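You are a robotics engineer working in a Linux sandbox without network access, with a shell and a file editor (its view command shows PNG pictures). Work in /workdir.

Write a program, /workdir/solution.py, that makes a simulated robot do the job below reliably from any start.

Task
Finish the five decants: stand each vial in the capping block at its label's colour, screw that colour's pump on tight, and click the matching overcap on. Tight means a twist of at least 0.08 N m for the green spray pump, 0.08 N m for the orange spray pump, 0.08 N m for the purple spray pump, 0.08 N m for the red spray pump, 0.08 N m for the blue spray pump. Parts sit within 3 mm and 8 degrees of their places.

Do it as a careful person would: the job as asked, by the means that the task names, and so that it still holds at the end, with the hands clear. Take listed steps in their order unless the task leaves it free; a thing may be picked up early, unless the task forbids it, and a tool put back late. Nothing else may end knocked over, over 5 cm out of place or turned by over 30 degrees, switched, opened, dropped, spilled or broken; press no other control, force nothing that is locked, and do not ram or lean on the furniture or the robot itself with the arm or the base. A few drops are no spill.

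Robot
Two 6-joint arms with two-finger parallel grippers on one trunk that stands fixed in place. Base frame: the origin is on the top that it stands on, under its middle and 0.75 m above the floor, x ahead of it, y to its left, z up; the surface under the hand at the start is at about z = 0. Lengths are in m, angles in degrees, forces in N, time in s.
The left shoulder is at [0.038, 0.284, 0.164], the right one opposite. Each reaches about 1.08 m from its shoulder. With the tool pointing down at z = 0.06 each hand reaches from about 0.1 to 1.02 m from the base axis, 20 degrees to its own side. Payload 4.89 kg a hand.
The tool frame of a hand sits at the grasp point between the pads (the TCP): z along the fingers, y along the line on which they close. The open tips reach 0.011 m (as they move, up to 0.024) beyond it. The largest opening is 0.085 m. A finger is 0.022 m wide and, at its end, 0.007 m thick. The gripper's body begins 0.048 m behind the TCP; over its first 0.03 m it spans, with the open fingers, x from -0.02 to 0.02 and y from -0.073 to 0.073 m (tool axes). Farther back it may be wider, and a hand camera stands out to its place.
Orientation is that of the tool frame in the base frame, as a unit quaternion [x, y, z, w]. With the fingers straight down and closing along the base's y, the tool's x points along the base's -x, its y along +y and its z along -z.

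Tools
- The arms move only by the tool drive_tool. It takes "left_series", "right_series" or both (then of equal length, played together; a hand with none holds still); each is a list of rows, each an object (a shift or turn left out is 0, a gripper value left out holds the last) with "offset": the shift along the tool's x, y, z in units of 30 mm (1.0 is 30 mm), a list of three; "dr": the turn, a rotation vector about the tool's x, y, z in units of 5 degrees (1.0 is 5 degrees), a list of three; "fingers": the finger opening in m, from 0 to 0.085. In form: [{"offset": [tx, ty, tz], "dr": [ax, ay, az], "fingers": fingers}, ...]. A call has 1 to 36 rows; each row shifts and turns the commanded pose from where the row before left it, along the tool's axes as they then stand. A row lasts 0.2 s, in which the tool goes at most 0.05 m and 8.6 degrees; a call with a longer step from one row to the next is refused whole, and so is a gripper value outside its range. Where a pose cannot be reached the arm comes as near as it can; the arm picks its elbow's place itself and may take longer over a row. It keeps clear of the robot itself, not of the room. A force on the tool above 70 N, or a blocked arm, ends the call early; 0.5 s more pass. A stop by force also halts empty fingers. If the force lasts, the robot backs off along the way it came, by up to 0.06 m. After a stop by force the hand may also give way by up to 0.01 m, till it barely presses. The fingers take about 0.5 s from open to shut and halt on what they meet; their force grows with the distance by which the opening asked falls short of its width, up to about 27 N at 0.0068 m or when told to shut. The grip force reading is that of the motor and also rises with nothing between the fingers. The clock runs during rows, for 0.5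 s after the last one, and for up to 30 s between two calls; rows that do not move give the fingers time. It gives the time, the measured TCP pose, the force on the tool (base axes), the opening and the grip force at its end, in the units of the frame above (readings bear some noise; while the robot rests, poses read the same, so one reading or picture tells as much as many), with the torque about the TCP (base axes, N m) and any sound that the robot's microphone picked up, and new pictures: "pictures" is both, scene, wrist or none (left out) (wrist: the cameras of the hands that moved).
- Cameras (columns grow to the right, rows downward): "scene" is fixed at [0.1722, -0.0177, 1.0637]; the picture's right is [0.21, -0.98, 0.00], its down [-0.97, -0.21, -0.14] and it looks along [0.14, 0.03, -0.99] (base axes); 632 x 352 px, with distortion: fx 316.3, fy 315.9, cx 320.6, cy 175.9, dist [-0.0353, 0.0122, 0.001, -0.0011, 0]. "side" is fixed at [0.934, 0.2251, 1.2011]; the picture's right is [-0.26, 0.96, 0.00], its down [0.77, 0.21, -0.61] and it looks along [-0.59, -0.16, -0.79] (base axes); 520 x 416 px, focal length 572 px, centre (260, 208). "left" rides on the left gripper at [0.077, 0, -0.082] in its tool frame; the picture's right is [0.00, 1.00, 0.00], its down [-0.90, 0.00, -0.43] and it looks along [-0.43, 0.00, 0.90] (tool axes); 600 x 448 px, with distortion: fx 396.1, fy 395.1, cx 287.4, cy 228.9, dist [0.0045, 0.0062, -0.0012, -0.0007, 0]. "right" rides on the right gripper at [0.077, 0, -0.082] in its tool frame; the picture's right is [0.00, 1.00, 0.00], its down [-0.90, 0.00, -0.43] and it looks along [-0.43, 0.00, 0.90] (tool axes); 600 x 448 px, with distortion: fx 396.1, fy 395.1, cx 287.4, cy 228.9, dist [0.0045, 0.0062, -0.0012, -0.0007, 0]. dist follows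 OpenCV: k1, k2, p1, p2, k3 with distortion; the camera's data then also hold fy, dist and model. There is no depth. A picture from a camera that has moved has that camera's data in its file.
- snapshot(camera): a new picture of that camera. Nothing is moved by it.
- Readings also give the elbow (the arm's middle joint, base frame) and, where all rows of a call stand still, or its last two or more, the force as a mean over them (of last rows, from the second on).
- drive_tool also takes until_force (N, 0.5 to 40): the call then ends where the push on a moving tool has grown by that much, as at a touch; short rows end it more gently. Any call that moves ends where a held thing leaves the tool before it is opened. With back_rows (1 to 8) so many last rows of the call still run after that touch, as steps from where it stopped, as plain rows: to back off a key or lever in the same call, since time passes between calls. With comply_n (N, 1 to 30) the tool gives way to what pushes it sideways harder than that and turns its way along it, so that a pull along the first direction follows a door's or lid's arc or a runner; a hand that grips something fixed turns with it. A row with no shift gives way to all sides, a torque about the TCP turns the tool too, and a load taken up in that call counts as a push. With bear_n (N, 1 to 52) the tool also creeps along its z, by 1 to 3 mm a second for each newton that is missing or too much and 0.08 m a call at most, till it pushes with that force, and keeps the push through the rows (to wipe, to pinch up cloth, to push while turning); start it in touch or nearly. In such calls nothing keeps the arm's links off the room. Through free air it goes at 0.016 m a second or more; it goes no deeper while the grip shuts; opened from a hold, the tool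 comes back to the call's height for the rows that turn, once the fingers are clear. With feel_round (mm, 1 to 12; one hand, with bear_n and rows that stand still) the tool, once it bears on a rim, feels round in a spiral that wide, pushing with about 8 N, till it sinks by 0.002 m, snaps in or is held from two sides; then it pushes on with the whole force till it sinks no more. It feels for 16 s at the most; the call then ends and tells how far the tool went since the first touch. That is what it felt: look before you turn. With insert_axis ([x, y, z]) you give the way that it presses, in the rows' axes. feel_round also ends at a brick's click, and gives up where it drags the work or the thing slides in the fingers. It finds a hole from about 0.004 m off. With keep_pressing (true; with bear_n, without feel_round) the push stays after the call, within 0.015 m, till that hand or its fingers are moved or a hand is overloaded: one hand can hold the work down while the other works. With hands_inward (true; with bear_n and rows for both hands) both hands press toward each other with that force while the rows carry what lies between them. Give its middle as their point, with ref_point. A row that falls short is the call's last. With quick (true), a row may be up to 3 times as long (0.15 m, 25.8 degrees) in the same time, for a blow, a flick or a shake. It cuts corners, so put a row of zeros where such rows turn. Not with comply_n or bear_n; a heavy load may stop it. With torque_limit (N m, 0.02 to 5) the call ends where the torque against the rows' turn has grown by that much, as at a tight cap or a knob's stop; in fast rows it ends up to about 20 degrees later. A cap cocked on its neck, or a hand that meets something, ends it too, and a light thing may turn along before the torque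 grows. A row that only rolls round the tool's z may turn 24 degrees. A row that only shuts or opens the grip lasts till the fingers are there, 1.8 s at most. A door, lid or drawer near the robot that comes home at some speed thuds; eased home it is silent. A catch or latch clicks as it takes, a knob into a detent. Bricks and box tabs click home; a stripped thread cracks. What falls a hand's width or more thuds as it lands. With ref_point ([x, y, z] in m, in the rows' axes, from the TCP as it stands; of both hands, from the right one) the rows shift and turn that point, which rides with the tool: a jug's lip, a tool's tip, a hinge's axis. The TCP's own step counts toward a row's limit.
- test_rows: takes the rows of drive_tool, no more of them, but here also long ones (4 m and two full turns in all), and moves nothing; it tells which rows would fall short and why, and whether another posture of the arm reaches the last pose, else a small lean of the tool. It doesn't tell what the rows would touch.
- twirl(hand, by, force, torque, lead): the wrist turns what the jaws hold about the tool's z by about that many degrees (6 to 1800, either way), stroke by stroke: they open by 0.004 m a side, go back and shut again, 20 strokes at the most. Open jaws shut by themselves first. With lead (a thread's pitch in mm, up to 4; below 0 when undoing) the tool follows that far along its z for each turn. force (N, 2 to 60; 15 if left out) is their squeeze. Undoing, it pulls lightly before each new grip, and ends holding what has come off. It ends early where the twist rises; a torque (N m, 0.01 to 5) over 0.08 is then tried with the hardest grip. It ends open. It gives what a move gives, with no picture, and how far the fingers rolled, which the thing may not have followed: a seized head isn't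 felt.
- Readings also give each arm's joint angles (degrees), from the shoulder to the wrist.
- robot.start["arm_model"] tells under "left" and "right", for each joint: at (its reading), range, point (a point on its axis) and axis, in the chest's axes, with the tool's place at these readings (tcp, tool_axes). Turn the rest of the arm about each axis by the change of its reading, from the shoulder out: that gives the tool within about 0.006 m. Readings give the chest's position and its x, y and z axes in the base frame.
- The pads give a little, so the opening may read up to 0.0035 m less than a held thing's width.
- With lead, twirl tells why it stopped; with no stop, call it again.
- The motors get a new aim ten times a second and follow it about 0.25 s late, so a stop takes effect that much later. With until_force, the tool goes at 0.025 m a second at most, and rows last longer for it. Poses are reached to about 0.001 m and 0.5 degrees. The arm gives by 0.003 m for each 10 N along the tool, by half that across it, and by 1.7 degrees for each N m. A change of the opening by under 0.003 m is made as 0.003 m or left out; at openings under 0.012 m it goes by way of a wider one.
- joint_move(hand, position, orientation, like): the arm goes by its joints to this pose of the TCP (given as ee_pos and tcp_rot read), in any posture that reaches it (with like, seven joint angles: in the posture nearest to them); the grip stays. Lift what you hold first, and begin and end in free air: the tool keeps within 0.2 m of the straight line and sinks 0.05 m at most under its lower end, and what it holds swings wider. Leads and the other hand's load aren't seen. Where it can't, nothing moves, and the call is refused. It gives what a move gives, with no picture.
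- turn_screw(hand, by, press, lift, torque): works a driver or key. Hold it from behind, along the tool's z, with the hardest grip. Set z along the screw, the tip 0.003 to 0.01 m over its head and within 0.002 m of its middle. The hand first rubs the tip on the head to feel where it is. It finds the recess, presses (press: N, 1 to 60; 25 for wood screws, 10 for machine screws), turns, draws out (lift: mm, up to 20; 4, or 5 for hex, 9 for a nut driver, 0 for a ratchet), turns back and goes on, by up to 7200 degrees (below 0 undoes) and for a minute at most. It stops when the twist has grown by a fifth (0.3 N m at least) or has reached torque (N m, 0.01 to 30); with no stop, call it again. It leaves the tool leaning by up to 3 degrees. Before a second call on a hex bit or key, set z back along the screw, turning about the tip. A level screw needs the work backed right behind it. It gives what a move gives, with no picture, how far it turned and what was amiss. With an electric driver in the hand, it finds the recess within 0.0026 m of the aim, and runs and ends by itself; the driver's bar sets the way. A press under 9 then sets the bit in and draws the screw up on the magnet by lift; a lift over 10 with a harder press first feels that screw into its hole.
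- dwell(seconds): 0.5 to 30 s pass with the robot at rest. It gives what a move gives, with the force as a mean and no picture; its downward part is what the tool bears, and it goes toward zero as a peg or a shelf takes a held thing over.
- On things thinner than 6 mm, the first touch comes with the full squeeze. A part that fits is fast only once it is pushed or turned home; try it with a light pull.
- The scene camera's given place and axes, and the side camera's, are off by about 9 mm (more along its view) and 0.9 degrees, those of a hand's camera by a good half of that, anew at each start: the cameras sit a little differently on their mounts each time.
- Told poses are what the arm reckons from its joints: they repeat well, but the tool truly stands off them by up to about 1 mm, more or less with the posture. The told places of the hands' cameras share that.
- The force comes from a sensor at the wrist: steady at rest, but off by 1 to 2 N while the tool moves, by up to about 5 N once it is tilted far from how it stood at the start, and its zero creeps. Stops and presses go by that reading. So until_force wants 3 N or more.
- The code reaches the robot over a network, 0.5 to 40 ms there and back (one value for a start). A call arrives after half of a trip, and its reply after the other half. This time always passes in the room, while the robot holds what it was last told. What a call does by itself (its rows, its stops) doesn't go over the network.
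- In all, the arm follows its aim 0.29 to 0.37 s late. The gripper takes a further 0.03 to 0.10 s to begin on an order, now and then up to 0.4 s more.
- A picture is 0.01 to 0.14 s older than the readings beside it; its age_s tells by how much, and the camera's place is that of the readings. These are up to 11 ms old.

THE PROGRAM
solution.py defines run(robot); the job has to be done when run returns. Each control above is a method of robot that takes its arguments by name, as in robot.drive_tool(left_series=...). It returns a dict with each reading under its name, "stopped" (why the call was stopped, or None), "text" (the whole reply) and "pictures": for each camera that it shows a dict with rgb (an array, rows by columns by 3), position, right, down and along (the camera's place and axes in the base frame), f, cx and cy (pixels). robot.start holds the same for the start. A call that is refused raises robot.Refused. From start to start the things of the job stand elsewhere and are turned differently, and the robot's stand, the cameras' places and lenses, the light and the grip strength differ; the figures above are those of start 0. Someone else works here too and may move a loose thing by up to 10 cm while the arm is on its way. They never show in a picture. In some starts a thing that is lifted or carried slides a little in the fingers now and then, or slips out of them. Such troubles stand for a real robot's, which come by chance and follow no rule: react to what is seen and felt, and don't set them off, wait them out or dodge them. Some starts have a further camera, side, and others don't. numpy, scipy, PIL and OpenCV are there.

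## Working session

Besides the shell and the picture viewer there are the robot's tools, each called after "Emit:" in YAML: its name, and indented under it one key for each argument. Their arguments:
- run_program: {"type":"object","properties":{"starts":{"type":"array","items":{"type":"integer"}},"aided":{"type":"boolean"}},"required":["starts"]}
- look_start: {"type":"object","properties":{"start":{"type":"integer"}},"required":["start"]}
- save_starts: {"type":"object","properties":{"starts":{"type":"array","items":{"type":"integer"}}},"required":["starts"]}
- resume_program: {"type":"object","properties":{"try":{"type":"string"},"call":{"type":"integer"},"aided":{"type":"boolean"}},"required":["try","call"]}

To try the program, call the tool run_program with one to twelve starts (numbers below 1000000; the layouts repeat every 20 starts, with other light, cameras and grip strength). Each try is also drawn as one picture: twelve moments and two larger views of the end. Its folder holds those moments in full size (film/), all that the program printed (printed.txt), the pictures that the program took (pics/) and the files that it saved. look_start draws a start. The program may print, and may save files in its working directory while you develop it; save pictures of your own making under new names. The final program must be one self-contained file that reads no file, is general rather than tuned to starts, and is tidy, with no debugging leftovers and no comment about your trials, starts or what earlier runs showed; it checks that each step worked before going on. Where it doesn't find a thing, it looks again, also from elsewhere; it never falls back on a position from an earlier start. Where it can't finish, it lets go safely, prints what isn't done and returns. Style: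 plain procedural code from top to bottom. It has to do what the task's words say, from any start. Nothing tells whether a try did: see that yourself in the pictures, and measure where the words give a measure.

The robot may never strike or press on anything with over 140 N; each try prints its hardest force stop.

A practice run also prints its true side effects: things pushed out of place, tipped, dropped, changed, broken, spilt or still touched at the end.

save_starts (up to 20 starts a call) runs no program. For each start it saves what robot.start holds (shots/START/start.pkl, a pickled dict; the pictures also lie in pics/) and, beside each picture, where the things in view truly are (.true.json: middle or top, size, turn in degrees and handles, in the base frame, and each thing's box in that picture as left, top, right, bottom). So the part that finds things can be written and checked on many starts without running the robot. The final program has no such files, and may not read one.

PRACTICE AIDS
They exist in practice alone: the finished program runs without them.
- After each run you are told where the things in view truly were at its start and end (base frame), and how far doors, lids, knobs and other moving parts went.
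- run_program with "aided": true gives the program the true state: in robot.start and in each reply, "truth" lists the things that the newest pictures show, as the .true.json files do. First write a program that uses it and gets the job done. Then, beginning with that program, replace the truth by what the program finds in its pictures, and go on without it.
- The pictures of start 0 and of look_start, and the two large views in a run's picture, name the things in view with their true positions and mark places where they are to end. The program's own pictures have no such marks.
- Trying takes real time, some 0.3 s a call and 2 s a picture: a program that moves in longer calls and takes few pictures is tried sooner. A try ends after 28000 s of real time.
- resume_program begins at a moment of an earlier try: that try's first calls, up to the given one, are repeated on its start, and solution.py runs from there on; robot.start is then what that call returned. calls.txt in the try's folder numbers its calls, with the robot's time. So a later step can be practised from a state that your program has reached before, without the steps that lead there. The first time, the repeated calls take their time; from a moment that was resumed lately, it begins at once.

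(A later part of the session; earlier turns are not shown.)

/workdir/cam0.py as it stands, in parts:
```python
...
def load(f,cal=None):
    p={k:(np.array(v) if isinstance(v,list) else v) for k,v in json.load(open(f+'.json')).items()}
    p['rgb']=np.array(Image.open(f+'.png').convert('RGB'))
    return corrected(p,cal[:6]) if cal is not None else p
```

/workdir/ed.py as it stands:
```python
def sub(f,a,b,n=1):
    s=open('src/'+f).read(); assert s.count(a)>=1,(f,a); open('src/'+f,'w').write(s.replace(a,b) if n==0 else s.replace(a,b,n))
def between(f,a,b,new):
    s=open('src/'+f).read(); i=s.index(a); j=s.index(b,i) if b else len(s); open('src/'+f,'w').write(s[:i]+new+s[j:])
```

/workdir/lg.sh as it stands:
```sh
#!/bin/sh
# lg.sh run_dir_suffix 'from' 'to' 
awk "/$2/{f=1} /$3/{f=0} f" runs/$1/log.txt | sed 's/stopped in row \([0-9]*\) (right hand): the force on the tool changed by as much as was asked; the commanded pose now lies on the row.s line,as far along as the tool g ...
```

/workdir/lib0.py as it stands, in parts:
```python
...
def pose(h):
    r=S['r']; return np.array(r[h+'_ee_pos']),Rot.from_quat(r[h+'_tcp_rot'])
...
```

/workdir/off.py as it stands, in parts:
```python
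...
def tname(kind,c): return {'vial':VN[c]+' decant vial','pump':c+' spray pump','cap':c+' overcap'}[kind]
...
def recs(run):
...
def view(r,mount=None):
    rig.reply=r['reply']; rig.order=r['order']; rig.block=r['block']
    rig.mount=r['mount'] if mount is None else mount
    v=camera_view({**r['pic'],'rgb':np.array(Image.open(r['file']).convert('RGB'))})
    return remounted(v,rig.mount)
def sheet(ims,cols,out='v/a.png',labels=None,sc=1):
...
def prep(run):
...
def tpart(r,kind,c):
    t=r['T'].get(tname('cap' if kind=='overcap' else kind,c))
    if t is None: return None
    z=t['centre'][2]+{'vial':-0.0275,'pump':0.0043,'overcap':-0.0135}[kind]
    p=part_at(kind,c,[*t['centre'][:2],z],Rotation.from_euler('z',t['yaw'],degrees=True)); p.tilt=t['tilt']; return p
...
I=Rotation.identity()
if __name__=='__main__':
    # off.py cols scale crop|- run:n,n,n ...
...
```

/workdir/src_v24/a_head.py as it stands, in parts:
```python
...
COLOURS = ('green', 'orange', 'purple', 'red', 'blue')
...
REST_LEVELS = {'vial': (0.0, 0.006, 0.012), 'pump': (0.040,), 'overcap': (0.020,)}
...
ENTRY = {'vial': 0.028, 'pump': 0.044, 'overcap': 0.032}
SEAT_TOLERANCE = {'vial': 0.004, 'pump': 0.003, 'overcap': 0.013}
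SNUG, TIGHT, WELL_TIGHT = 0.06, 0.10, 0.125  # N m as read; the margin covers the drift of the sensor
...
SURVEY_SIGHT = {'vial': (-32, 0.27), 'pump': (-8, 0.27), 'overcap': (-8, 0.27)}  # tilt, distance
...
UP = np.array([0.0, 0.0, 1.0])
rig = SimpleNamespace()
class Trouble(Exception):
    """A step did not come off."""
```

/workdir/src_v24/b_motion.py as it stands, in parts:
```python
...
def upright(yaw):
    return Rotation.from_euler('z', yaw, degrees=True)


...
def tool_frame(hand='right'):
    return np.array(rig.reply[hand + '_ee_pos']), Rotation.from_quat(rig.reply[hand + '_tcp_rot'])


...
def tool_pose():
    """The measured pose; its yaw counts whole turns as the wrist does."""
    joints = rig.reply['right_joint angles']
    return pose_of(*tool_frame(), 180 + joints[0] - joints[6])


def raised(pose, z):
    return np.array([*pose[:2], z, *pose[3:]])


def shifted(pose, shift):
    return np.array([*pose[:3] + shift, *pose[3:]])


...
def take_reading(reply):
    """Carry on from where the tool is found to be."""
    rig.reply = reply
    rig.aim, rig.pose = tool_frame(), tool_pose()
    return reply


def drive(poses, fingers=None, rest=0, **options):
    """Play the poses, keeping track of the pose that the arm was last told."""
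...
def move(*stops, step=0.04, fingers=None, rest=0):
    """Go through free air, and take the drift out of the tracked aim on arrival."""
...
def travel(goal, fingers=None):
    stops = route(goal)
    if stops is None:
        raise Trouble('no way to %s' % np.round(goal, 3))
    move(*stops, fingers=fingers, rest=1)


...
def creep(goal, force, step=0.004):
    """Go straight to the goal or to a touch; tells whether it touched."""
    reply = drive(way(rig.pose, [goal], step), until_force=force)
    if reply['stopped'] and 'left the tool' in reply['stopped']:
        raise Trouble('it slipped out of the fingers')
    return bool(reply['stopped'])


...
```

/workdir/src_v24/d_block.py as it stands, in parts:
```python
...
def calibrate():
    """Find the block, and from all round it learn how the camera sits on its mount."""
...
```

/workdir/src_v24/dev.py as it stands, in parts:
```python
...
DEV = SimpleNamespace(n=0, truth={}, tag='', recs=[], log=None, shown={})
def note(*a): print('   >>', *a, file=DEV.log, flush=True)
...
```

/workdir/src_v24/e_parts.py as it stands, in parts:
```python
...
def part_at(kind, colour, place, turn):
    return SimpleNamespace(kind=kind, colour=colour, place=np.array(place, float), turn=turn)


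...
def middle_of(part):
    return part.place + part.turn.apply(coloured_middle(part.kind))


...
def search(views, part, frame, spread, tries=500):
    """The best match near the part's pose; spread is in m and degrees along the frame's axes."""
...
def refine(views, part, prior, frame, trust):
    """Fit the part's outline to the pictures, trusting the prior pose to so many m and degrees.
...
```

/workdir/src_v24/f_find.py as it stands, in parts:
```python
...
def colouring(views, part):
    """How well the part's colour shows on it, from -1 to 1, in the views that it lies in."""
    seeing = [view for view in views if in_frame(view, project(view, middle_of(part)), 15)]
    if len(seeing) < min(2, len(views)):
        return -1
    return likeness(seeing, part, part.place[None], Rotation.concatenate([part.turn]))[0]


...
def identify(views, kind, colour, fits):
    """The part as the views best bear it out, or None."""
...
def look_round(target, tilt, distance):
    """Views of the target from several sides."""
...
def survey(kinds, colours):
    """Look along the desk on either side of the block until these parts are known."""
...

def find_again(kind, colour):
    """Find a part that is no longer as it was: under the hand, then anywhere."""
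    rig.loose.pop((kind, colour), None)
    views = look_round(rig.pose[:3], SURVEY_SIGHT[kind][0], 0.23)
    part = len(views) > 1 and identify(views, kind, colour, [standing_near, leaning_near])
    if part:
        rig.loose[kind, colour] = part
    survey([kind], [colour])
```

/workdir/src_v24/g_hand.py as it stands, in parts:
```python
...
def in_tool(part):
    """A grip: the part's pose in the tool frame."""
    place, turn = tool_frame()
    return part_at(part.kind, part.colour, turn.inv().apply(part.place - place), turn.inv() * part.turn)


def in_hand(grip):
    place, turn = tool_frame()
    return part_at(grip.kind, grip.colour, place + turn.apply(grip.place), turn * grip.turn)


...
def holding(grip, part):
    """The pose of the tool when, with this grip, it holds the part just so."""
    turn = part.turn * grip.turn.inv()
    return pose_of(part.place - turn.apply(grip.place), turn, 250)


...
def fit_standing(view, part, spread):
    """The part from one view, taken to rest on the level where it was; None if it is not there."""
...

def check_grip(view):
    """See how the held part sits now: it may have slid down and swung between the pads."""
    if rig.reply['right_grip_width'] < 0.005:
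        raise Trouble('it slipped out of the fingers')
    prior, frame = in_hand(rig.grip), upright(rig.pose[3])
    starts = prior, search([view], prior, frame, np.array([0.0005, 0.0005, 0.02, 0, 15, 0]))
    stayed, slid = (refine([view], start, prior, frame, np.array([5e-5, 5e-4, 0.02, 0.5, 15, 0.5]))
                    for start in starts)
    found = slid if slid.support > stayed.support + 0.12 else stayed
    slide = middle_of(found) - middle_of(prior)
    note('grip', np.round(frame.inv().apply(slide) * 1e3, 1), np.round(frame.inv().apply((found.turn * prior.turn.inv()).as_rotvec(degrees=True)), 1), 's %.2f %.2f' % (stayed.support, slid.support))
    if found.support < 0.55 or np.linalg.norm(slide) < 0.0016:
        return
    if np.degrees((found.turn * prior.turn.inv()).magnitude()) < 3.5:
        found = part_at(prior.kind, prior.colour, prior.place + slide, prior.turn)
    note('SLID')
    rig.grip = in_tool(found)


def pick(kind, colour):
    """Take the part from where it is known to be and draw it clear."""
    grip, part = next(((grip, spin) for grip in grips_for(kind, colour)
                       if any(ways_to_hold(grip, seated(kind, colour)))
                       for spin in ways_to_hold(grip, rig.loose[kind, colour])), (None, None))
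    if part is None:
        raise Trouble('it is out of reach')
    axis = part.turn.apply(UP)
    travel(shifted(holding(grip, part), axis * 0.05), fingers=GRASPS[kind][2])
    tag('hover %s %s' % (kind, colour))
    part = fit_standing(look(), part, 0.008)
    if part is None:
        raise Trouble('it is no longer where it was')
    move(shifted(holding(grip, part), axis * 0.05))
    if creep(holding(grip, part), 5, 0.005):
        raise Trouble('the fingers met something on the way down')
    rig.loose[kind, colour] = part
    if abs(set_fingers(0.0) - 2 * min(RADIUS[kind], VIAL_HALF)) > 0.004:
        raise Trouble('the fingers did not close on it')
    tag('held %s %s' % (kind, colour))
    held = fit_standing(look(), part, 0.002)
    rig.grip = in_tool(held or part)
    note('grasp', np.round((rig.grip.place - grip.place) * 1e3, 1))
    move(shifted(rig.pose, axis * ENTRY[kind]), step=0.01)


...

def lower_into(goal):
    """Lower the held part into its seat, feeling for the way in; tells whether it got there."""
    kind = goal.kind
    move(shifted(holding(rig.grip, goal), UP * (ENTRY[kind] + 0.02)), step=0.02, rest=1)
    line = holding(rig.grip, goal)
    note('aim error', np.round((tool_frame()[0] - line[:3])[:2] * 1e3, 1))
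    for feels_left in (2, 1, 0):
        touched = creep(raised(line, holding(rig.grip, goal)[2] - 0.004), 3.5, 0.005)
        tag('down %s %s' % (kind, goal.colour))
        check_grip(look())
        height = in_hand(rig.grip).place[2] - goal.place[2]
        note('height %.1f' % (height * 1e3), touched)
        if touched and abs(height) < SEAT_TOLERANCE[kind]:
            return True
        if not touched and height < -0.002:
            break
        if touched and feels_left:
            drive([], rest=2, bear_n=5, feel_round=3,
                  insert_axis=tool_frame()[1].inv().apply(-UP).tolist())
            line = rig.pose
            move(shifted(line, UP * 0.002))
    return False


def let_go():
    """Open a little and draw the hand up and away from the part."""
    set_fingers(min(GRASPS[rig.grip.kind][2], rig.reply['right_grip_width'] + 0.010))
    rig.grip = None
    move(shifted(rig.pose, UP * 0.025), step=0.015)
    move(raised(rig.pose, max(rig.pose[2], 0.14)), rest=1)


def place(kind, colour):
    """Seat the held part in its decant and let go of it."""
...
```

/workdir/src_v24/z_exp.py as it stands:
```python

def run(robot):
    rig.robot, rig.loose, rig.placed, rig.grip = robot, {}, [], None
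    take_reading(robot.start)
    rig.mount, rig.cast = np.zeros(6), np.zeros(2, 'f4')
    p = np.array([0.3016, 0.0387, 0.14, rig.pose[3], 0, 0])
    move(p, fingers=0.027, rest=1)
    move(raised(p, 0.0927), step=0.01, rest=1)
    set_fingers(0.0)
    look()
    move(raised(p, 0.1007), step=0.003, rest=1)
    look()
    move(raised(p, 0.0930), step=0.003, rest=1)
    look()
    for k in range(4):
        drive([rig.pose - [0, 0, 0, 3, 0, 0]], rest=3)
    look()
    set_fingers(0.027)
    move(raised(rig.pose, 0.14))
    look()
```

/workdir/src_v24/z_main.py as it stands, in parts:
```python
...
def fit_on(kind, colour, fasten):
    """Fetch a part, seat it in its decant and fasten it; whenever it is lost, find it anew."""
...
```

```bash
cd /workdir && cat > t20.py <<'E'
from off import *
import io,multiprocessing as mp
DEV.log=io.StringIO()
def collect(run):
    R=prep(run); out=[]; grip=None
    for r in R:
        w=r['tag'].split()
        if not w or w[0] not in('held','over','down') or r['reply']['right_grip_width']<0.005: continue
        K=w[1]; c=w[2]; t=r['T'].get(tname('cap' if K=='overcap' else K,c))
        v=view(r); rig.pose=tool_pose(); F=upright(rig.pose[3])
        if w[0]=='held':
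            p=tpart(r,K,c); grip=None
            if p is None: continue
            if K=='vial': p.turn=F
            p.place[2]=min(REST_LEVELS[K],key=lambda z:abs(z-p.place[2]))
            a=fit_standing(v,p,0.002)
            if a is None: continue
            grip=in_tool(a); base=t['centre'][2]-v.tcp[2]
        elif grip is not None and t is not None:
            out.append(dict(run=run,r={k:r[k] for k in r if k not in('truth','T')},grip=grip,dz=(t['centre'][2]-v.tcp[2]-base)*1e3,tilt=t['tilt'],centre=t['centre'],cast=rig.cast))
    return out
if __name__=='__main__':
    runs=[d[6:8]+'.'+d.split('start')[1] for n in sys.argv[1:] for d in sorted(glob.glob('runs/%03d_*'%int(n)))]
    runs=[r for r in runs if r!='19.19']
    with mp.Pool(4) as P: D=sum(P.map(collect,runs),[])
    pickle.dump(D,open('inhand.pkl','wb')); print(len(D))
E
nproc; time python t20.py 19 22 24
cat > t21.py <<'E'
from off import *
import io,multiprocessing as mp
DEV.log=io.StringIO()
D=pickle.load(open('inhand.pkl','rb'))
def one(d):
    rig.cast=d['cast']; v=view(d['r']); rig.pose=tool_pose(); frame=upright(rig.pose[3]); prior=in_hand(d['grip'])
    starts=[prior,search([v], prior, frame, np.array([0.0005, 0.0005, 0.024, 0, 15, 0])),search([v], prior, frame, np.array([0.0005, 0.0005, 0.024, 0, 0, 0]))]
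    res=[]
    for s,sw in ((starts[0],0.3),(starts[0],15),(starts[1],15),(starts[2],0.3),(starts[2],15)):
        f=refine([v], s, prior, frame, np.array([5e-5, 5e-4, 0.02, 0.5, sw, 0.5]))
        res.append(((middle_of(f)-middle_of(prior))[2]*1e3, frame.inv().apply((f.turn*prior.turn.inv()).as_rotvec(degrees=True))[1], f.support, colouring([v],f)))
    return res
if __name__=='__main__':
    with mp.Pool(4) as P: R=P.map(one,D)
    pickle.dump(R,open('inhand_res.pkl','wb'))
    for d,r in zip(D,R):
        if d['grip'].kind=='vial' and d['r']['tag'].startswith('over') and (abs(d['dz'])>2.5 or r[0][2]<0.62 or max(abs(x[1]) for x in r)>6):
            print(d['run'],d['r']['n'],d['r']['tag'][:11],'T %.0f %.0f|'%(d['dz'],d['tilt']),'|'.join('%.1f %.0f s%.2f L%.1f'%x for x in r).replace('0.','.'))
E
time python t21.py
```

```text
2
708
19.10 99 over vial o T -1 1| -.1 0 s.89 L.6|-.0 0 s.89 L.6|-.0 8 s.68 L.7|-.1 0 s.93 L.6|-.0 0 s.93 L.6
19.17 173 over vial b T -3 0| -.1 0 s.46 L.7|3.8 14 s.39 L.7|-2.3 1 s.93 L1.0|-2.4 0 s.96 L1.0|-2.3 1 s.93 L1.0
19.6 77 over vial g T -14 11| 1.0 -0 s.36 L-.8|.8 -1 s.50 L-.8|-16.4 8 s.82 L.9|-19.4 -0 s.46 L.7|-16.4 8 s.82 L.9
19.6 103 over vial o T -4 1| -.9 0 s.29 L.5|2.8 12 s.39 L.5|-3.2 0 s.75 L.7|-3.2 0 s.75 L.7|-3.2 0 s.75 L.7
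22.23 111 over vial o T -1 0| .2 0 s.93 L.0|.4 1 s.96 L.0|6.1 20 s.71 L.2|.2 0 s.93 L.0|.4 1 s.96 L.0
22.28 105 over vial o T 0 1| .1 0 s.82 L.2|.3 1 s.82 L.2|5.8 19 s.64 L.3|.1 0 s.75 L.2|.3 1 s.75 L.2
22.28 131 over vial p T -1 0| -.0 0 s.79 L1.0|.1 1 s.79 L1.0|-.1 -6 s.68 L.9|-.0 0 s.79 L1.0|.1 1 s.79 L1.0
22.28 183 over vial b T -0 0| -.1 0 s.79 L1.0|.1 1 s.82 L1.0|-.2 -7 s.71 L.8|-.1 0 s.75 L1.0|.1 1 s.82 L1.0
22.34 118 over vial o T -0 1| -.0 0 s.93 L.1|.1 1 s.89 L.0|5.4 17 s.71 L.1|-.0 0 s.93 L.1|.1 1 s.93 L.0
24.30 135 over vial p T -1 1| -.2 -0 s.86 L1.0|-.3 -0 s.86 L1.0|-.7 -9 s.82 L.8|-.2 -0 s.82 L1.0|-.3 -0 s.82 L1.0
24.41 79 over vial g T -14 5| .3 0 s.39 L-.2|2.2 8 s.54 L-.3|-12.2 -2 s.86 L1.0|-11.9 -0 s.86 L1.0|-12.2 -2 s.86 L1.0
24.41 107 over vial o T -1 0| .2 0 s.61 L.8|.3 2 s.71 L.8|.3 2 s.71 L.8|.2 0 s.64 L.8|.3 2 s.71 L.8
24.42 107 over vial o T -0 0| -.1 0 s1.00 L.3|.1 1 s.96 L.3|.1 1 s.96 L.3|-.1 0 s1.00 L.3|-.1 10 s.68 L.3
24.42 199 over vial b T -1 1| -.1 0 s.89 L.9|.0 1 s.89 L.9|3.5 11 s.46 L1.0|-.1 0 s.89 L.9|.0 1 s.89 L.9
24.44 195 over vial b T -19 11| -.8 0 s.57 L-.7|-.9 -0 s.61 L-.7|-19.9 7 s.71 L.9|-22.4 0 s.54 L.7|-19.9 7 s.71 L.9
24.45 107 over vial o T 0 0| .0 0 s.86 L.3|.2 1 s.89 L.3|6.0 19 s.71 L.4|.0 0 s.86 L.3|.2 1 s.86 L.3
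24.46 212 over vial o T -1 0| .1 1 s.82 L.9|.2 1 s.86 L.9|4.8 -10 s.54 L.8|.1 1 s.79 L.9|.2 1 s.86 L.9
24.47 79 over vial g T -11 10| -.9 0 s.57 L-.3|-1.0 -3 s.57 L-.4|-12.0 10 s.93 L1.0|-12.0 1 s.54 L.7|-11.9 8 s.68 L1.0
24.47 135 over vial p T -0 0| -.2 0 s.75 L1.0|-.1 1 s.79 L1.0|-.4 -6 s.64 L.9|-.2 0 s.75 L1.0|-.1 1 s.79 L1.0
24.47 191 over vial b T -13 1| 1.3 0 s.50 L-.2|1.4 5 s.54 L-.2|-11.7 2 s.86 L1.0|-11.9 1 s.86 L1.0|-11.7 2 s.86 L1.0
24.49 107 over vial o T -1 0| -.2 0 s.86 L.3|.0 1 s.79 L.3|2.1 8 s.61 L.4|-.2 0 s.86 L.3|.0 1 s.79 L.3
24.52 79 over vial g T -1 0| -.0 -0 s.93 L1.0|-.0 0 s.93 L1.0|-.3 -9 s.68 L.7|-.0 -0 s.93 L1.0|-.0 -0 s.93 L1.0
24.55 135 over vial p T -1 0| -.2 0 s.86 L1.0|-.2 0 s.86 L1.0|-.2 -2 s.57 L1.0|-.2 0 s.82 L1.0|-.6 -8 s.93 L.8
real	0m37.833s
user	1m8.912s
sys	0m3.982s

real	1m48.808s
user	3m27.408s
sys	0m7.461s
```

```bash
cd /workdir && cat > t22.py <<'E'
import pickle,numpy as np,solution
D=pickle.load(open('inhand.pkl','rb')); R=pickle.load(open('inhand_res.pkl','rb'))
sc=lambda x:x[2]+0.5*x[3]
for stage,(a,bs) in (('over',(1,(2,4))),('down',(0,(3,))),('down',(1,(2,4)))):
  print(stage,a)
  for d,r in zip(D,R):
    if not d['r']['tag'].startswith(stage): continue
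    b=max((r[i] for i in bs),key=sc); f=b if sc(b)>sc(r[a])+0.12 else r[a]
    ch=sc(f)>0.75 and abs(f[0])>1.6
    est=f[:2] if ch else (0,0)
    if abs(est[0]-d['dz'])>2.4 or abs(abs(est[1])-d['tilt'])>4.5 or (ch and d['grip'].kind=='vial'): print('  ',d['run'],d['r']['n'],d['r']['tag'][:14],'T %.1f %.0f|'%(d['dz'],d['tilt']),'%.1f %.0f s%.2f L%.1f'%f,ch)
E
python t22.py
```

```text
over 1
   19.17 173 over vial blue T -3.1 0| -2.3 1 s0.93 L1.0 True
   19.6 77 over vial gree T -14.1 11| -16.4 8 s0.82 L0.9 True
   19.6 103 over vial oran T -4.0 1| -3.2 0 s0.75 L0.7 True
   24.41 79 over vial gree T -13.7 5| -12.2 -2 s0.86 L1.0 True
   24.41 208 over vial blue T -1.8 17| -2.1 0 s0.93 L1.0 True
   24.41 216 over vial blue T -2.3 17| -1.7 0 s0.93 L1.0 True
   24.44 195 over vial blue T -18.5 11| -19.9 7 s0.71 L0.9 True
   24.46 128 over vial oran T -0.6 22| 0.6 1 s0.89 L0.8 False
   24.46 136 over vial oran T -0.0 22| 0.2 1 s0.89 L0.7 False
   24.46 153 over vial oran T -0.0 22| 0.6 1 s0.89 L0.8 False
   24.47 79 over vial gree T -11.5 10| -12.0 10 s0.93 L1.0 True
   24.47 191 over vial blue T -12.6 1| -11.7 2 s0.86 L1.0 True
down 0
   19.17 176 down vial blue T -2.5 0| -2.2 0 s0.79 L0.9 True
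   19.17 198 down pump gree T -0.0 5| 0.7 -0 s0.76 L0.9 False
   19.6 80 down vial gree T -13.9 3| -20.8 8 s0.57 L0.9 True
   19.6 84 down vial gree T -13.1 1| -21.5 4 s0.75 L1.0 True
   19.6 106 down vial oran T -4.2 1| -3.0 0 s0.82 L-0.1 True
   24.41 82 down vial gree T -14.2 4| -12.0 -0 s0.79 L1.0 True
   24.41 194 down vial blue T -1.7 0| -1.7 0 s0.61 L0.6 True
   24.41 198 down vial blue T -1.6 0| -1.7 0 s0.64 L0.6 True
   24.41 202 down vial blue T -1.6 1| -1.9 -0 s0.71 L0.6 True
   24.41 223 down vial blue T -1.7 1| -1.7 0 s0.61 L0.3 True
   24.44 198 down vial blue T -18.0 11| -23.8 -0 s0.68 L0.6 True
   24.44 202 down vial blue T -16.9 9| -22.3 0 s0.39 L0.7 False
   24.44 206 down vial blue T -17.2 4| -20.7 4 s0.89 L1.0 True
   24.44 346 down pump purp T 0.5 5| 0.8 -3 s0.72 L0.9 False
   24.45 379 down pump red T 0.5 5| 0.3 -0 s0.74 L0.8 False
   24.45 438 down pump blue T 0.4 5| -0.1 1 s0.89 L0.9 False
   24.46 139 down vial oran T -0.1 22| 0.3 1 s0.86 L0.8 False
   24.46 143 down vial oran T -0.3 21| 0.4 1 s0.82 L0.8 False
   24.46 147 down vial oran T -0.8 21| 0.6 1 s0.82 L0.8 False
   24.46 156 down vial oran T -0.7 21| 0.4 0 s0.86 L0.7 False
   24.46 160 down vial oran T 0.0 21| 0.5 1 s0.82 L0.8 False
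   24.46 164 down vial oran T -0.3 21| 0.4 1 s0.82 L0.7 False
   24.46 171 down vial oran T -0.9 22| 0.6 0 s0.96 L0.7 False
   24.46 175 down vial oran T 0.1 22| -0.2 0 s1.00 L0.7 False
   24.46 179 down vial oran T 0.2 22| 0.3 0 s1.00 L0.7 False
   24.46 219 down vial oran T -0.2 0| 7.5 -2 s0.75 L0.1 True
   24.47 82 down vial gree T -11.2 1| -14.9 5 s0.75 L0.9 True
   24.47 194 down vial blue T -12.4 1| -12.1 1 s0.86 L0.9 True
   24.47 198 down vial blue T -11.8 1| -12.2 0 s0.68 L0.8 True
   24.51 166 down vial red T -1.7 5| -2.8 2 s0.68 L-0.2 False
down 1
   19.17 176 down vial blue T -2.5 0| -2.1 2 s0.86 L0.9 True
   19.17 198 down pump gree T -0.0 5| 1.3 -4 s0.85 L0.9 False
   19.6 80 down vial gree T -13.9 3| -20.4 9 s0.71 L0.9 True
   19.6 84 down vial gree T -13.1 1| -21.3 5 s0.75 L1.0 True
   19.6 106 down vial oran T -4.2 1| -2.9 1 s0.82 L-0.1 True
   19.6 128 down vial purp T -0.1 1| 1.8 4 s0.57 L0.8 True
   19.6 154 down vial red T 0.0 0| 2.4 6 s0.57 L0.5 True
   24.41 82 down vial gree T -14.2 4| -12.2 -2 s0.68 L1.0 True
   24.41 202 down vial blue T -1.6 1| 2.8 15 s0.61 L0.9 True
   24.41 223 down vial blue T -1.7 1| 3.6 18 s0.68 L0.7 True
   24.44 198 down vial blue T -18.0 11| -19.7 11 s0.93 L0.9 True
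   24.44 202 down vial blue T -16.9 9| -19.5 10 s0.96 L1.0 True
   24.44 206 down vial blue T -17.2 4| -20.5 5 s0.89 L1.0 True
   24.44 346 down pump purp T 0.5 5| 0.7 -7 s0.80 L0.9 False
   24.45 379 down pump red T 0.5 5| 1.2 -4 s0.74 L0.7 False
   24.45 438 down pump blue T 0.4 5| -0.0 2 s0.89 L0.9 False
   24.46 139 down vial oran T -0.1 22| 0.8 2 s0.89 L0.8 False
   24.46 143 down vial oran T -0.3 21| 0.7 2 s0.82 L0.8 False
   24.46 147 down vial oran T -0.8 21| 1.0 2 s0.82 L0.8 False
   24.46 156 down vial oran T -0.7 21| 0.8 2 s0.86 L0.7 False
   24.46 160 down vial oran T 0.0 21| 0.8 2 s0.82 L0.7 False
   24.46 164 down vial oran T -0.3 21| 0.8 2 s0.82 L0.7 False
   24.46 171 down vial oran T -0.9 22| 1.0 1 s0.93 L0.7 False
   24.46 175 down vial oran T 0.1 22| 0.1 1 s1.00 L0.7 False
   24.46 179 down vial oran T 0.2 22| 0.7 1 s0.96 L0.7 False
   24.46 219 down vial oran T -0.2 0| 7.4 -2 s0.82 L0.1 True
   24.46 251 down vial purp T 0.2 0| 3.5 10 s0.64 L0.8 True
   24.46 283 down vial red T -0.2 1| 4.5 15 s0.57 L0.4 True
   24.47 82 down vial gree T -11.2 1| -14.8 10 s0.86 L1.0 True
   24.47 194 down vial blue T -12.4 1| -11.9 2 s0.86 L0.9 True
   24.47 198 down vial blue T -11.8 1| -11.6 2 s0.68 L0.8 True
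   24.49 166 down vial red T 0.1 0| 2.8 9 s0.86 L-0.0 True
   24.51 166 down vial red T -1.7 5| -3.3 18 s0.82 L0.2 True
```

```bash
cd /workdir && cat > t23.py <<'E'
from off import *
import io
DEV.log=io.StringIO()
D=pickle.load(open('inhand.pkl','rb'))
ims=[]
for d in D:
    if d['grip'].kind=='vial' and d['dz']<-2.8:
        rig.cast=d['cast']; v=view(d['r']); rig.pose=tool_pose(); frame=upright(rig.pose[3]); prior=in_hand(d['grip'])
        c0=prior.place+prior.turn.apply(UP*0.0275)
        s=search([v], prior, frame, np.array([0.0005, 0.0005, 0.024, 0, 15, 0]))
        o=''
        for tx in (5e-5,1e-3,1e-2):
            f=refine([v], s, prior, frame, np.array([tx, 5e-4, 0.02, 0.5, 15, 0.5]))
            c=f.place+f.turn.apply(UP*0.0275)
            o+=' | %s %.0f s%.2f'%(np.round(frame.inv().apply(c-c0)[::2]*1e3,1),frame.inv().apply((f.turn*prior.turn.inv()).as_rotvec(degrees=True))[1],f.support)
        print(d['run'],d['r']['n'],d['r']['tag'][:4],'handtilt %.0f'%rig.pose[4],'T',np.round(frame.inv().apply(d['centre']-c0)[::2]*1e3,1),d['tilt'],o)
        if d['r']['tag'][:4]=='over': ims.append(np.clip(v.rgb[170:400,190:390],0,255).astype('u1'))
sheet(ims,4,sc=1.5)
E
python t23.py
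```

```text
19.17 173 over handtilt -15 T [-1.3 -2.6] 0  | [-0.2 -2.3] 1 s0.93 | [-0.3 -2.4] 1 s0.86 | [2.6 0.7] 3 s0.82
19.6 77 over handtilt -15 T [  2.5 -13.6] 11  | [ -0.9 -16.3] 8 s0.82 | [ -0.3 -15.5] 8 s0.79 | [  0.3 -14.8] 9 s0.79
19.6 80 down handtilt -7 T [  4.2 -13.2] 3  | [ -1.  -20.5] 9 s0.71 | [  1.7 -15.8] 11 s0.93 | [  2.2 -15. ] 11 s0.96
19.6 84 down handtilt -7 T [  5.1 -12.4] 1  | [ -0.5 -21.3] 5 s0.75 | [  4.4 -12.8] 7 s0.96 | [  4.7 -12.3] 8 s0.93
19.6 103 over handtilt -15 T [ 0.3 -3.5] 1  | [-0.  -3.2] 0 s0.75 | [-0.5 -3.8] -0 s0.75 | [-2.  -5.5] -1 s0.86
19.6 106 down handtilt -15 T [ 0.4 -3.7] 1  | [-2.   3.2] 18 s0.75 | [-1.8  3.4] 19 s0.79 | [-1.4  6.3] 24 s0.71
24.41 79 over handtilt -15 T [ -1.1 -13.2] 5  | [  0.2 -12.2] -2 s0.86 | [  0.3 -12. ] -2 s0.82 | [  0.8 -11.5] -1 s0.79
24.41 82 down handtilt -15 T [ -0.9 -13.7] 4  | [  0.2 -12.2] -2 s0.68 | [  0.4 -12.1] -2 s0.68 | [  0.9 -11.4] -1 s0.75
24.44 195 over handtilt -15 T [  0.6 -18. ] 11  | [ -0.8 -19.9] 7 s0.71 | [  0.2 -18.6] 8 s0.71 | [  1.7 -16.7] 8 s0.71
24.44 198 down handtilt -15 T [  0.2 -17.5] 11  | [ -1.2 -19.6] 11 s0.93 | [ -1.7 -20.2] 11 s0.93 | [ -2.3 -21. ] 11 s0.93
24.44 202 down handtilt -14 T [  1.  -16.4] 9  | [ -1.1 -19.4] 10 s0.96 | [ -1.2 -19.5] 10 s0.96 | [ -1.1 -19.4] 10 s0.96
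24.44 206 down handtilt -14 T [  2.6 -16.6] 4  | [ -0.6 -20.5] 5 s0.89 | [  1.  -18.4] 6 s0.93 | [  1.7 -17.4] 6 s0.93
24.47 79 over handtilt -15 T [ -0.7 -11. ] 10  | [ -1.2 -11.9] 10 s0.93 | [ -1.6 -12.4] 10 s0.93 | [ -2.3 -13.1] 10 s0.93
24.47 82 down handtilt -5 T [  1.4 -10.5] 1  | [ -1.1 -14.9] 10 s0.86 | [  0.5 -12.5] 10 s0.93 | [  1.1 -11.5] 11 s0.93
24.47 191 over handtilt -15 T [ -0.5 -12.1] 1  | [ -0.2 -11.6] 2 s0.86 | [ -0.4 -11.9] 2 s0.86 | [ -1.9 -13.5] 1 s0.86
24.47 194 down handtilt -15 T [ -0.6 -11.9] 1  | [ -0.2 -11.9] 2 s0.86 | [ -0.5 -12.1] 2 s0.86 | [ -0.9 -12.6] 1 s0.86
24.47 198 down handtilt -16 T [  0.2 -11.3] 1  | [ -0.2 -11.6] 2 s0.68 | [  0.1 -11.2] 2 s0.64 | [  1.1 -10.2] 3 s0.64
```

View /workdir/v/a.png

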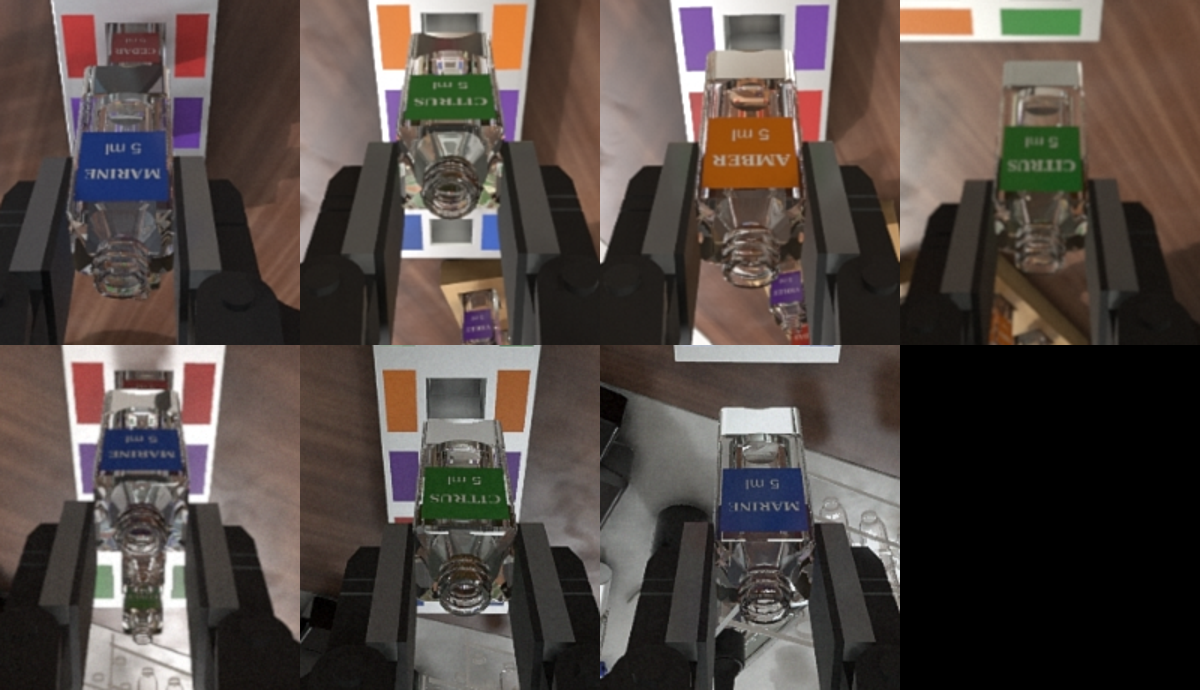

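```bash
cd /workdir && cat > t24.py <<'E'
import glob,pickle,numpy as np,sys,solution
for d in sorted(glob.glob('runs/0*')):
    if int(d[5:8])<int(sys.argv[1]): continue
    try: R=pickle.load(open(d+'/recs.pkl','rb'))
    except Exception: continue
    first={}; said=set(); touched=set()
    for r in R:
        w=r['tag'].split()
        if w and w[0]=='held': touched.add(w[2]+w[1])
        for t in r.get('truth') or []:
            n=t['name']; c=np.array(t['centre'])
            VN=dict(zip(('citrus','amber','violet','cedar','marine'),('green','orange','purple','red','blue')))
            key=VN.get(n.split()[0],n.split()[0])+n.split()[-1]
            if key in touched: continue
            same=[u for u in r['truth'] if u['name']==n]
            if n not in first: first[n]=[c]
            elif min(np.linalg.norm(c-f) for f in first[n])>0.008 and n not in said: said.add(n); print(d,r['n'],r['tag'],n,first[n][0],c,len(same))
E
python t24.py 17 | grep -v "019_start19" | head -20; grep -l "left the tool" runs/*/log.txt runs/*/printed.txt 2>/dev/null; grep -n -B3 -A6 "left the tool" runs/013_start6/log.txt | cut -c1-220 | head -30
```

```text
runs/022_start39 62 survey test tube [0.396 0.167 0.082] [0.398 0.192 0.082] 1
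runs/023_start39 6  green overcap [0.302 0.039 0.074] [0.302 0.039 0.082] 1
runs/024_start46 175 down vial orange violet decant vial [0.262 0.287 0.034] [0.258 0.274 0.034] 1
runs/024_start46 175 down vial orange cedar decant vial [0.271 0.34  0.034] [0.267 0.327 0.034] 1
runs/024_start46 175 down vial orange marine decant vial [0.229 0.375 0.034] [0.224 0.362 0.034] 1
runs/024_start55 59 survey test tube [0.396 0.167 0.082] [0.398 0.192 0.082] 1
runs/013_start6/log.txt
runs/013_start6/printed.txt
52-#67 60s drive {'until_force': 8} [280.8,392.7,61.8] yaw=259.9 z=[2.4,14.6] F=[-0.5,0.2,0.7] Tz=0.0 w=36.0  
53-#68 61s drive  [280.6,392.9,62.0] yaw=260.0 z=[2.7,14.4] F=[-0.6,0.5,0.7] Tz=-0.02 w=20.9  
54-#69 pic held vial green
55:#70 63s drive  [280.5,392.2,163.7] yaw=260.0 z=[2.8,14.4] F=[-0.3,0.1,0.3] Tz=-0.03 w=0.0 stopped in row 5 (right hand): the held thing left the tool; the commanded pose is now the measured one 
56:   >> TROUBLE do_vial green the hand did not get through: stopped in row 5 (right hand): the held thing left the tool; the commanded pose is now the measured one
57-   >> real time 64 cpu 3
```

```bash
cd /workdir && python - <<'E'
from ed import *
sub('a_head.py',"SEAT_TOLERANCE = {'vial': 0.004, 'pump': 0.003, 'overcap': 0.013}","SEAT_TOLERANCE = {'vial': 0.008, 'pump': 0.0022, 'overcap': 0.013}")
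between('g_hand.py','def check_grip','def pick','''def check_grip(view):
    """See how the held part sits now: it may have slid down and swung between the pads."""
    if rig.reply['right_grip_width'] < 0.005:
        raise Trouble('it slipped out of the fingers')
    prior, frame = in_hand(rig.taken), upright(rig.pose[3])
    starts = [prior] + [search([view], prior, frame, np.array([0.0005, 0.0005, 0.024, 0, swing, 0]))
                        for swing in (0, 15)]
    fits = [refine([view], start, prior, frame, np.array([5e-5, 5e-4, 0.02, 0.5, 15, 0.5]))
            for start in starts]
    scores = [fit.support + 0.5 * colouring([view], fit) + 0.12 * (fit is fits[0]) for fit in fits]
    found = fits[np.argmax(scores)]
    slide = middle_of(found) - middle_of(prior)
    swing = np.degrees((found.turn * prior.turn.inv()).magnitude())
    note('grip', np.round(frame.inv().apply(slide) * 1e3, 1), np.round(swing, 1), np.round(scores, 2))
    if max(scores) < 0.75 or (np.linalg.norm(slide) < 0.0016 and swing < 6):
        found = prior
    elif swing < 3.5:
        found = part_at(prior.kind, prior.colour, prior.place + slide, prior.turn)
    if found is not prior: note('SLID')
    rig.grip = in_tool(found)


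''')
sub('g_hand.py','rig.grip = in_tool(held or part)','rig.grip = rig.taken = in_tool(held or part)')
between('g_hand.py','def lower_into','def let_go','''def lower_into(goal):
    """Lower the held part into its seat, feeling for the way in; tells whether it got there."""
    there = holding(rig.grip, goal)
    move(shifted(there, UP * (ENTRY[goal.kind] + 0.02)), step=0.02, rest=1)
    note('aim error', np.round((tool_frame()[0] - there[:3])[:2] * 1e3, 1))
    line = there
    for feels_left in (2, 1, 0):
        if not creep(raised(line, there[2] - 0.008), 3.5, 0.005):
            break
        note('height %.1f' % ((rig.pose[2] - there[2]) * 1e3))
        if rig.pose[2] - there[2] < SEAT_TOLERANCE[goal.kind]:
            return True
        if feels_left:
            drive([], rest=2, bear_n=5, feel_round=3,
                  insert_axis=tool_frame()[1].inv().apply(-UP).tolist())
            line = rig.pose
            move(shifted(line, UP * 0.002))
    return False


''')
between('f_find.py','def find_again',None,'''def find_again(kind, colour):
    """Find a part that is no longer as it was: under the hand, where it stood, then anywhere."""
    former = rig.loose.pop((kind, colour), None)
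    for near in [rig.pose[:3]] + ([former.place] if former else []):
        views = look_round(near, SURVEY_SIGHT[kind][0], 0.23)
        part = len(views) > 1 and identify(views, kind, colour, [standing_near, leaning_near])
        if part:
            rig.loose[kind, colour] = part
            return
    survey([kind], [colour])
''')
s=open('src/z_main.py').read()
i=s.index('def run(')
open('src/z_exp.py','w').write(s[:i]+'''def run(robot):
    rig.robot, rig.loose, rig.placed, rig.grip, rig.snapped = robot, {}, [], None, False
    take_reading(robot.start)
    start = rig.pose
    move(raised(rig.pose, 0.2))
    calibrate()
    rig.bounds = 0.34, -0.3, 0.45
    survey(['vial'], COLOURS[1:])
    travel(raised(start, 0.165))
    note('===== vial green')
    find_again('vial', 'green')
    fit_on('vial', 'green', None)
''')
E
./build.sh z_exp
```

```text
(no output)
```

Emit:
resume_program:
  try: "013_start6"
  call: 70
  aided: true

```text
start 6: the program ran to its end; ended at 155 s after 94 calls; force stops 0; side effects: none; picture: runs/025_start6/film.png
truly, at the start (base frame, m): capping block middle [0.204, 0.115, 0.016], turned 66.0 degrees; citrus decant vial middle [0.281, 0.393, 0.034], turned -100.0 degrees; amber decant vial middle [0.219, 0.322, 0.034], turned -100.0 degrees; violet decant vial middle [0.262, 0.287, 0.034], turned -100.0 degrees; cedar decant vial middle [0.271, 0.34, 0.034], turned -100.0 degrees; marine decant vial middle [0.229, 0.375, 0.034], turned -100.0 degrees; green spray pump middle [0.284, -0.11, 0.036], turned -90.0 degrees; green overcap middle [0.235, -0.147, 0.034], turned -90.0 degrees; orange spray pump middle [0.285, -0.184, 0.036], turned -90.0 degrees; orange overcap middle [0.234, -0.036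, 0.034], turned -90.0 degrees; purple spray pump middle [0.284, -0.036, 0.036], turned -90.0 degrees; purple overcap middle [0.235, -0.184, 0.034], turned -90.0 degrees; red spray pump middle [0.285, -0.147, 0.036], turned -90.0 degrees; red overcap middle [0.234, -0.073, 0.034], turned -90.0 degrees; blue spray pump middle [0.284, -0.073, 0.036], turned -90.0 degrees; blue overcap middle [0.234, -0.11, 0.034], turned -90.0 degrees
truly, at the end (base frame, m): capping block middle [0.204, 0.115, 0.016], turned 66.0 degrees; citrus decant vial middle [0.169, 0.037, 0.04], turned -25.0 degrees; amber decant vial middle [0.219, 0.322, 0.034], turned -101.0 degrees; violet decant vial middle [0.262, 0.287, 0.034], turned -101.0 degrees; cedar decant vial middle [0.272, 0.34, 0.034], turned -101.0 degrees; marine decant vial middle [0.229, 0.375, 0.034], turned -101.0 degrees; green spray pump middle [0.284, -0.11, 0.036], turned -90.0 degrees; green overcap middle [0.235, -0.147, 0.034], turned -90.0 degrees; orange spray pump middle [0.285, -0.184, 0.036], turned -90.0 degrees; orange overcap middle [0.234, -0.036, 0.034], turned -90.0 degrees; purple spray pump middle [0.284, -0.036, 0.036], turned -90.0 degrees; purple overcap middle [0.235, -0.184, 0.034], turned -90.0 degrees; red spray pump middle [0.285, -0.147, 0.036], turned -90.0 degrees; red overcap middle [0.234, -0.073, 0.034], turned -90.0 degrees; blue spray pump middle [0.284, -0.073, 0.036], turned -90.0 degrees; blue overcap middle [0.234, -0.11, 0.034], turned -90.0 degrees
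```

```bash
cd /workdir && grep "T citrus" runs/025_start6/log.txt | head -1; ./lg.sh 025_start6 '===== vial green' 'zzz' 210 | grep -v "edges\|T [a-z]* spray\|overcap\|pic\|test" | sed "s/{'bear_n.*]} /FEEL /; s/{'until_force': 3.5}/U/; s/ drive //" | tail -n +5; python off.py 3 0.7 - 25:hover,held,over
```

```text
      T citrus decant vial [290, 388, 37] -103.0 26 
   >> cand vial green [291.8 389.   10.3] lean 3 s 0.37 True L 0.33
   >> cand vial green [279.4 393.8  11.9] lean 26 s 0.86 True L 0.72
   >> cand vial green [293.5 388.5   6.1] lean 0 s 0.32 True L 0.26
   >> cand vial green [281.9 412.    8.8] lean 46 s 0.33 True L 0.15
   >> cand vial green [291.9 388.7  10.5] lean 2 s 0.34 True L 0.34
   >> cand vial green [279.6 393.9  11.9] lean 26 s 0.83 True L 0.73
   >> cand vial green [243.5 728.6  63.9] lean 74 s 0.07 True L -0.44
   >> cand vial green [306.9 805.   40.7] lean 64 s 0.22 True L -0.58
#70 126s [315.5,376.5,102.8] yaw=167.0 z=[-8.7,7.3] F=[0.2,0.3,1.0] Tz=0.03 w=34.0  
   >> standing vial green [279.2 393.8  11.9] moved [-0.2 -0.  -0. ] s 0.82 L 0.99
#72 128s [316.3,377.3,103.4] yaw=168.7 z=[-8.9,7.2] F=[0.3,0.2,0.6] Tz=0.01 w=34.0  
#73 131s{'until_force': 5} [295.7,387.1,59.0] yaw=168.7 z=[-8.9,7.1] F=[0.2,0.6,0.4] Tz=0.03 w=34.0  
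#74 132s [295.8,387.0,59.1] yaw=168.7 z=[-8.9,7.1] F=[0.3,-0.1,0.8] Tz=0.02 w=21.2  
      T citrus decant vial [289, 390, 36] -102.0 25 rel[-6.8, 3.0, -23.1]
   >> standing vial green [279.3 395.2  11.9] moved [ 0.1  1.4 -0. ] s 0.79 L 0.97
   >> grasp [-0.9  0.3  0.7]
#76 133s [307.4,381.3,83.7] yaw=168.6 z=[-8.9,7.1] F=[0.0,0.3,-0.2] Tz=0.0 w=21.2  
#80 137s [167.4,34.4,165.3] yaw=244.3 z=[5.9,13.4] F=[-0.2,0.3,-0.2] Tz=0.0 w=20.9  
      T citrus decant vial [169, 38, 141] -26.0 2 rel[1.6, 3.6, -24.3]
   >> block [ 0.12  0.15 -0.14  0.14]
   >> grip [-0.   0.2 -0.8] 3.0 [1.32 1.2  1.2 ]
#82 139s [168.3,34.1,110.8] yaw=244.7 z=[5.9,13.4] F=[-0.2,-0.1,0.2] Tz=0.01 w=20.9  
   >> aim error [0.1 0.3]
#83 142sU [168.3,34.5,83.8] yaw=244.7 z=[6.0,13.5] F=[-0.4,0.0,1.1] Tz=0.0 w=20.9 STOP9 
   >> height 21.3
#84 148sFEEL [167.7,32.1,64.6] yaw=244.7 z=[5.3,13.7] F=[0.2,0.0,1.1] Tz=0.02 w=20.9 stopped in row 2
#85 148s [167.8,32.2,66.5] yaw=244.7 z=[5.3,13.7] F=[-0.1,0.0,0.0] Tz=0.0 w=20.9  
#86 150sU [168.0,32.5,64.7] yaw=244.7 z=[5.3,13.7] F=[-0.3,0.5,1.6] Tz=0.01 w=20.9 STOP3 
   >> height 2.2
#87 151s [168.0,32.5,64.6] yaw=244.7 z=[5.3,13.7] F=[-0.2,0.1,0.5] Tz=-0.01 w=31.1  
#88 152s [167.8,32.2,89.9] yaw=244.7 z=[5.3,13.7] F=[-0.1,0.3,0.3] Tz=-0.01 w=31.1  
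#89 153s [168.0,32.3,139.5] yaw=244.7 z=[5.3,13.7] F=[0.1,0.0,0.0] Tz=0.01 w=31.1  
#93 155s [167.8,34.3,139.4] yaw=245.4 z=[6.2,13.7] F=[-0.2,0.1,0.7] Tz=-0.01 w=31.1  
      T citrus decant vial [169, 37, 40] -25.0 0 
   >> block [ 0.22  0.13 -0.24 -0.17]
   >> tint 4.15
   >> real time 81 cpu 16
```

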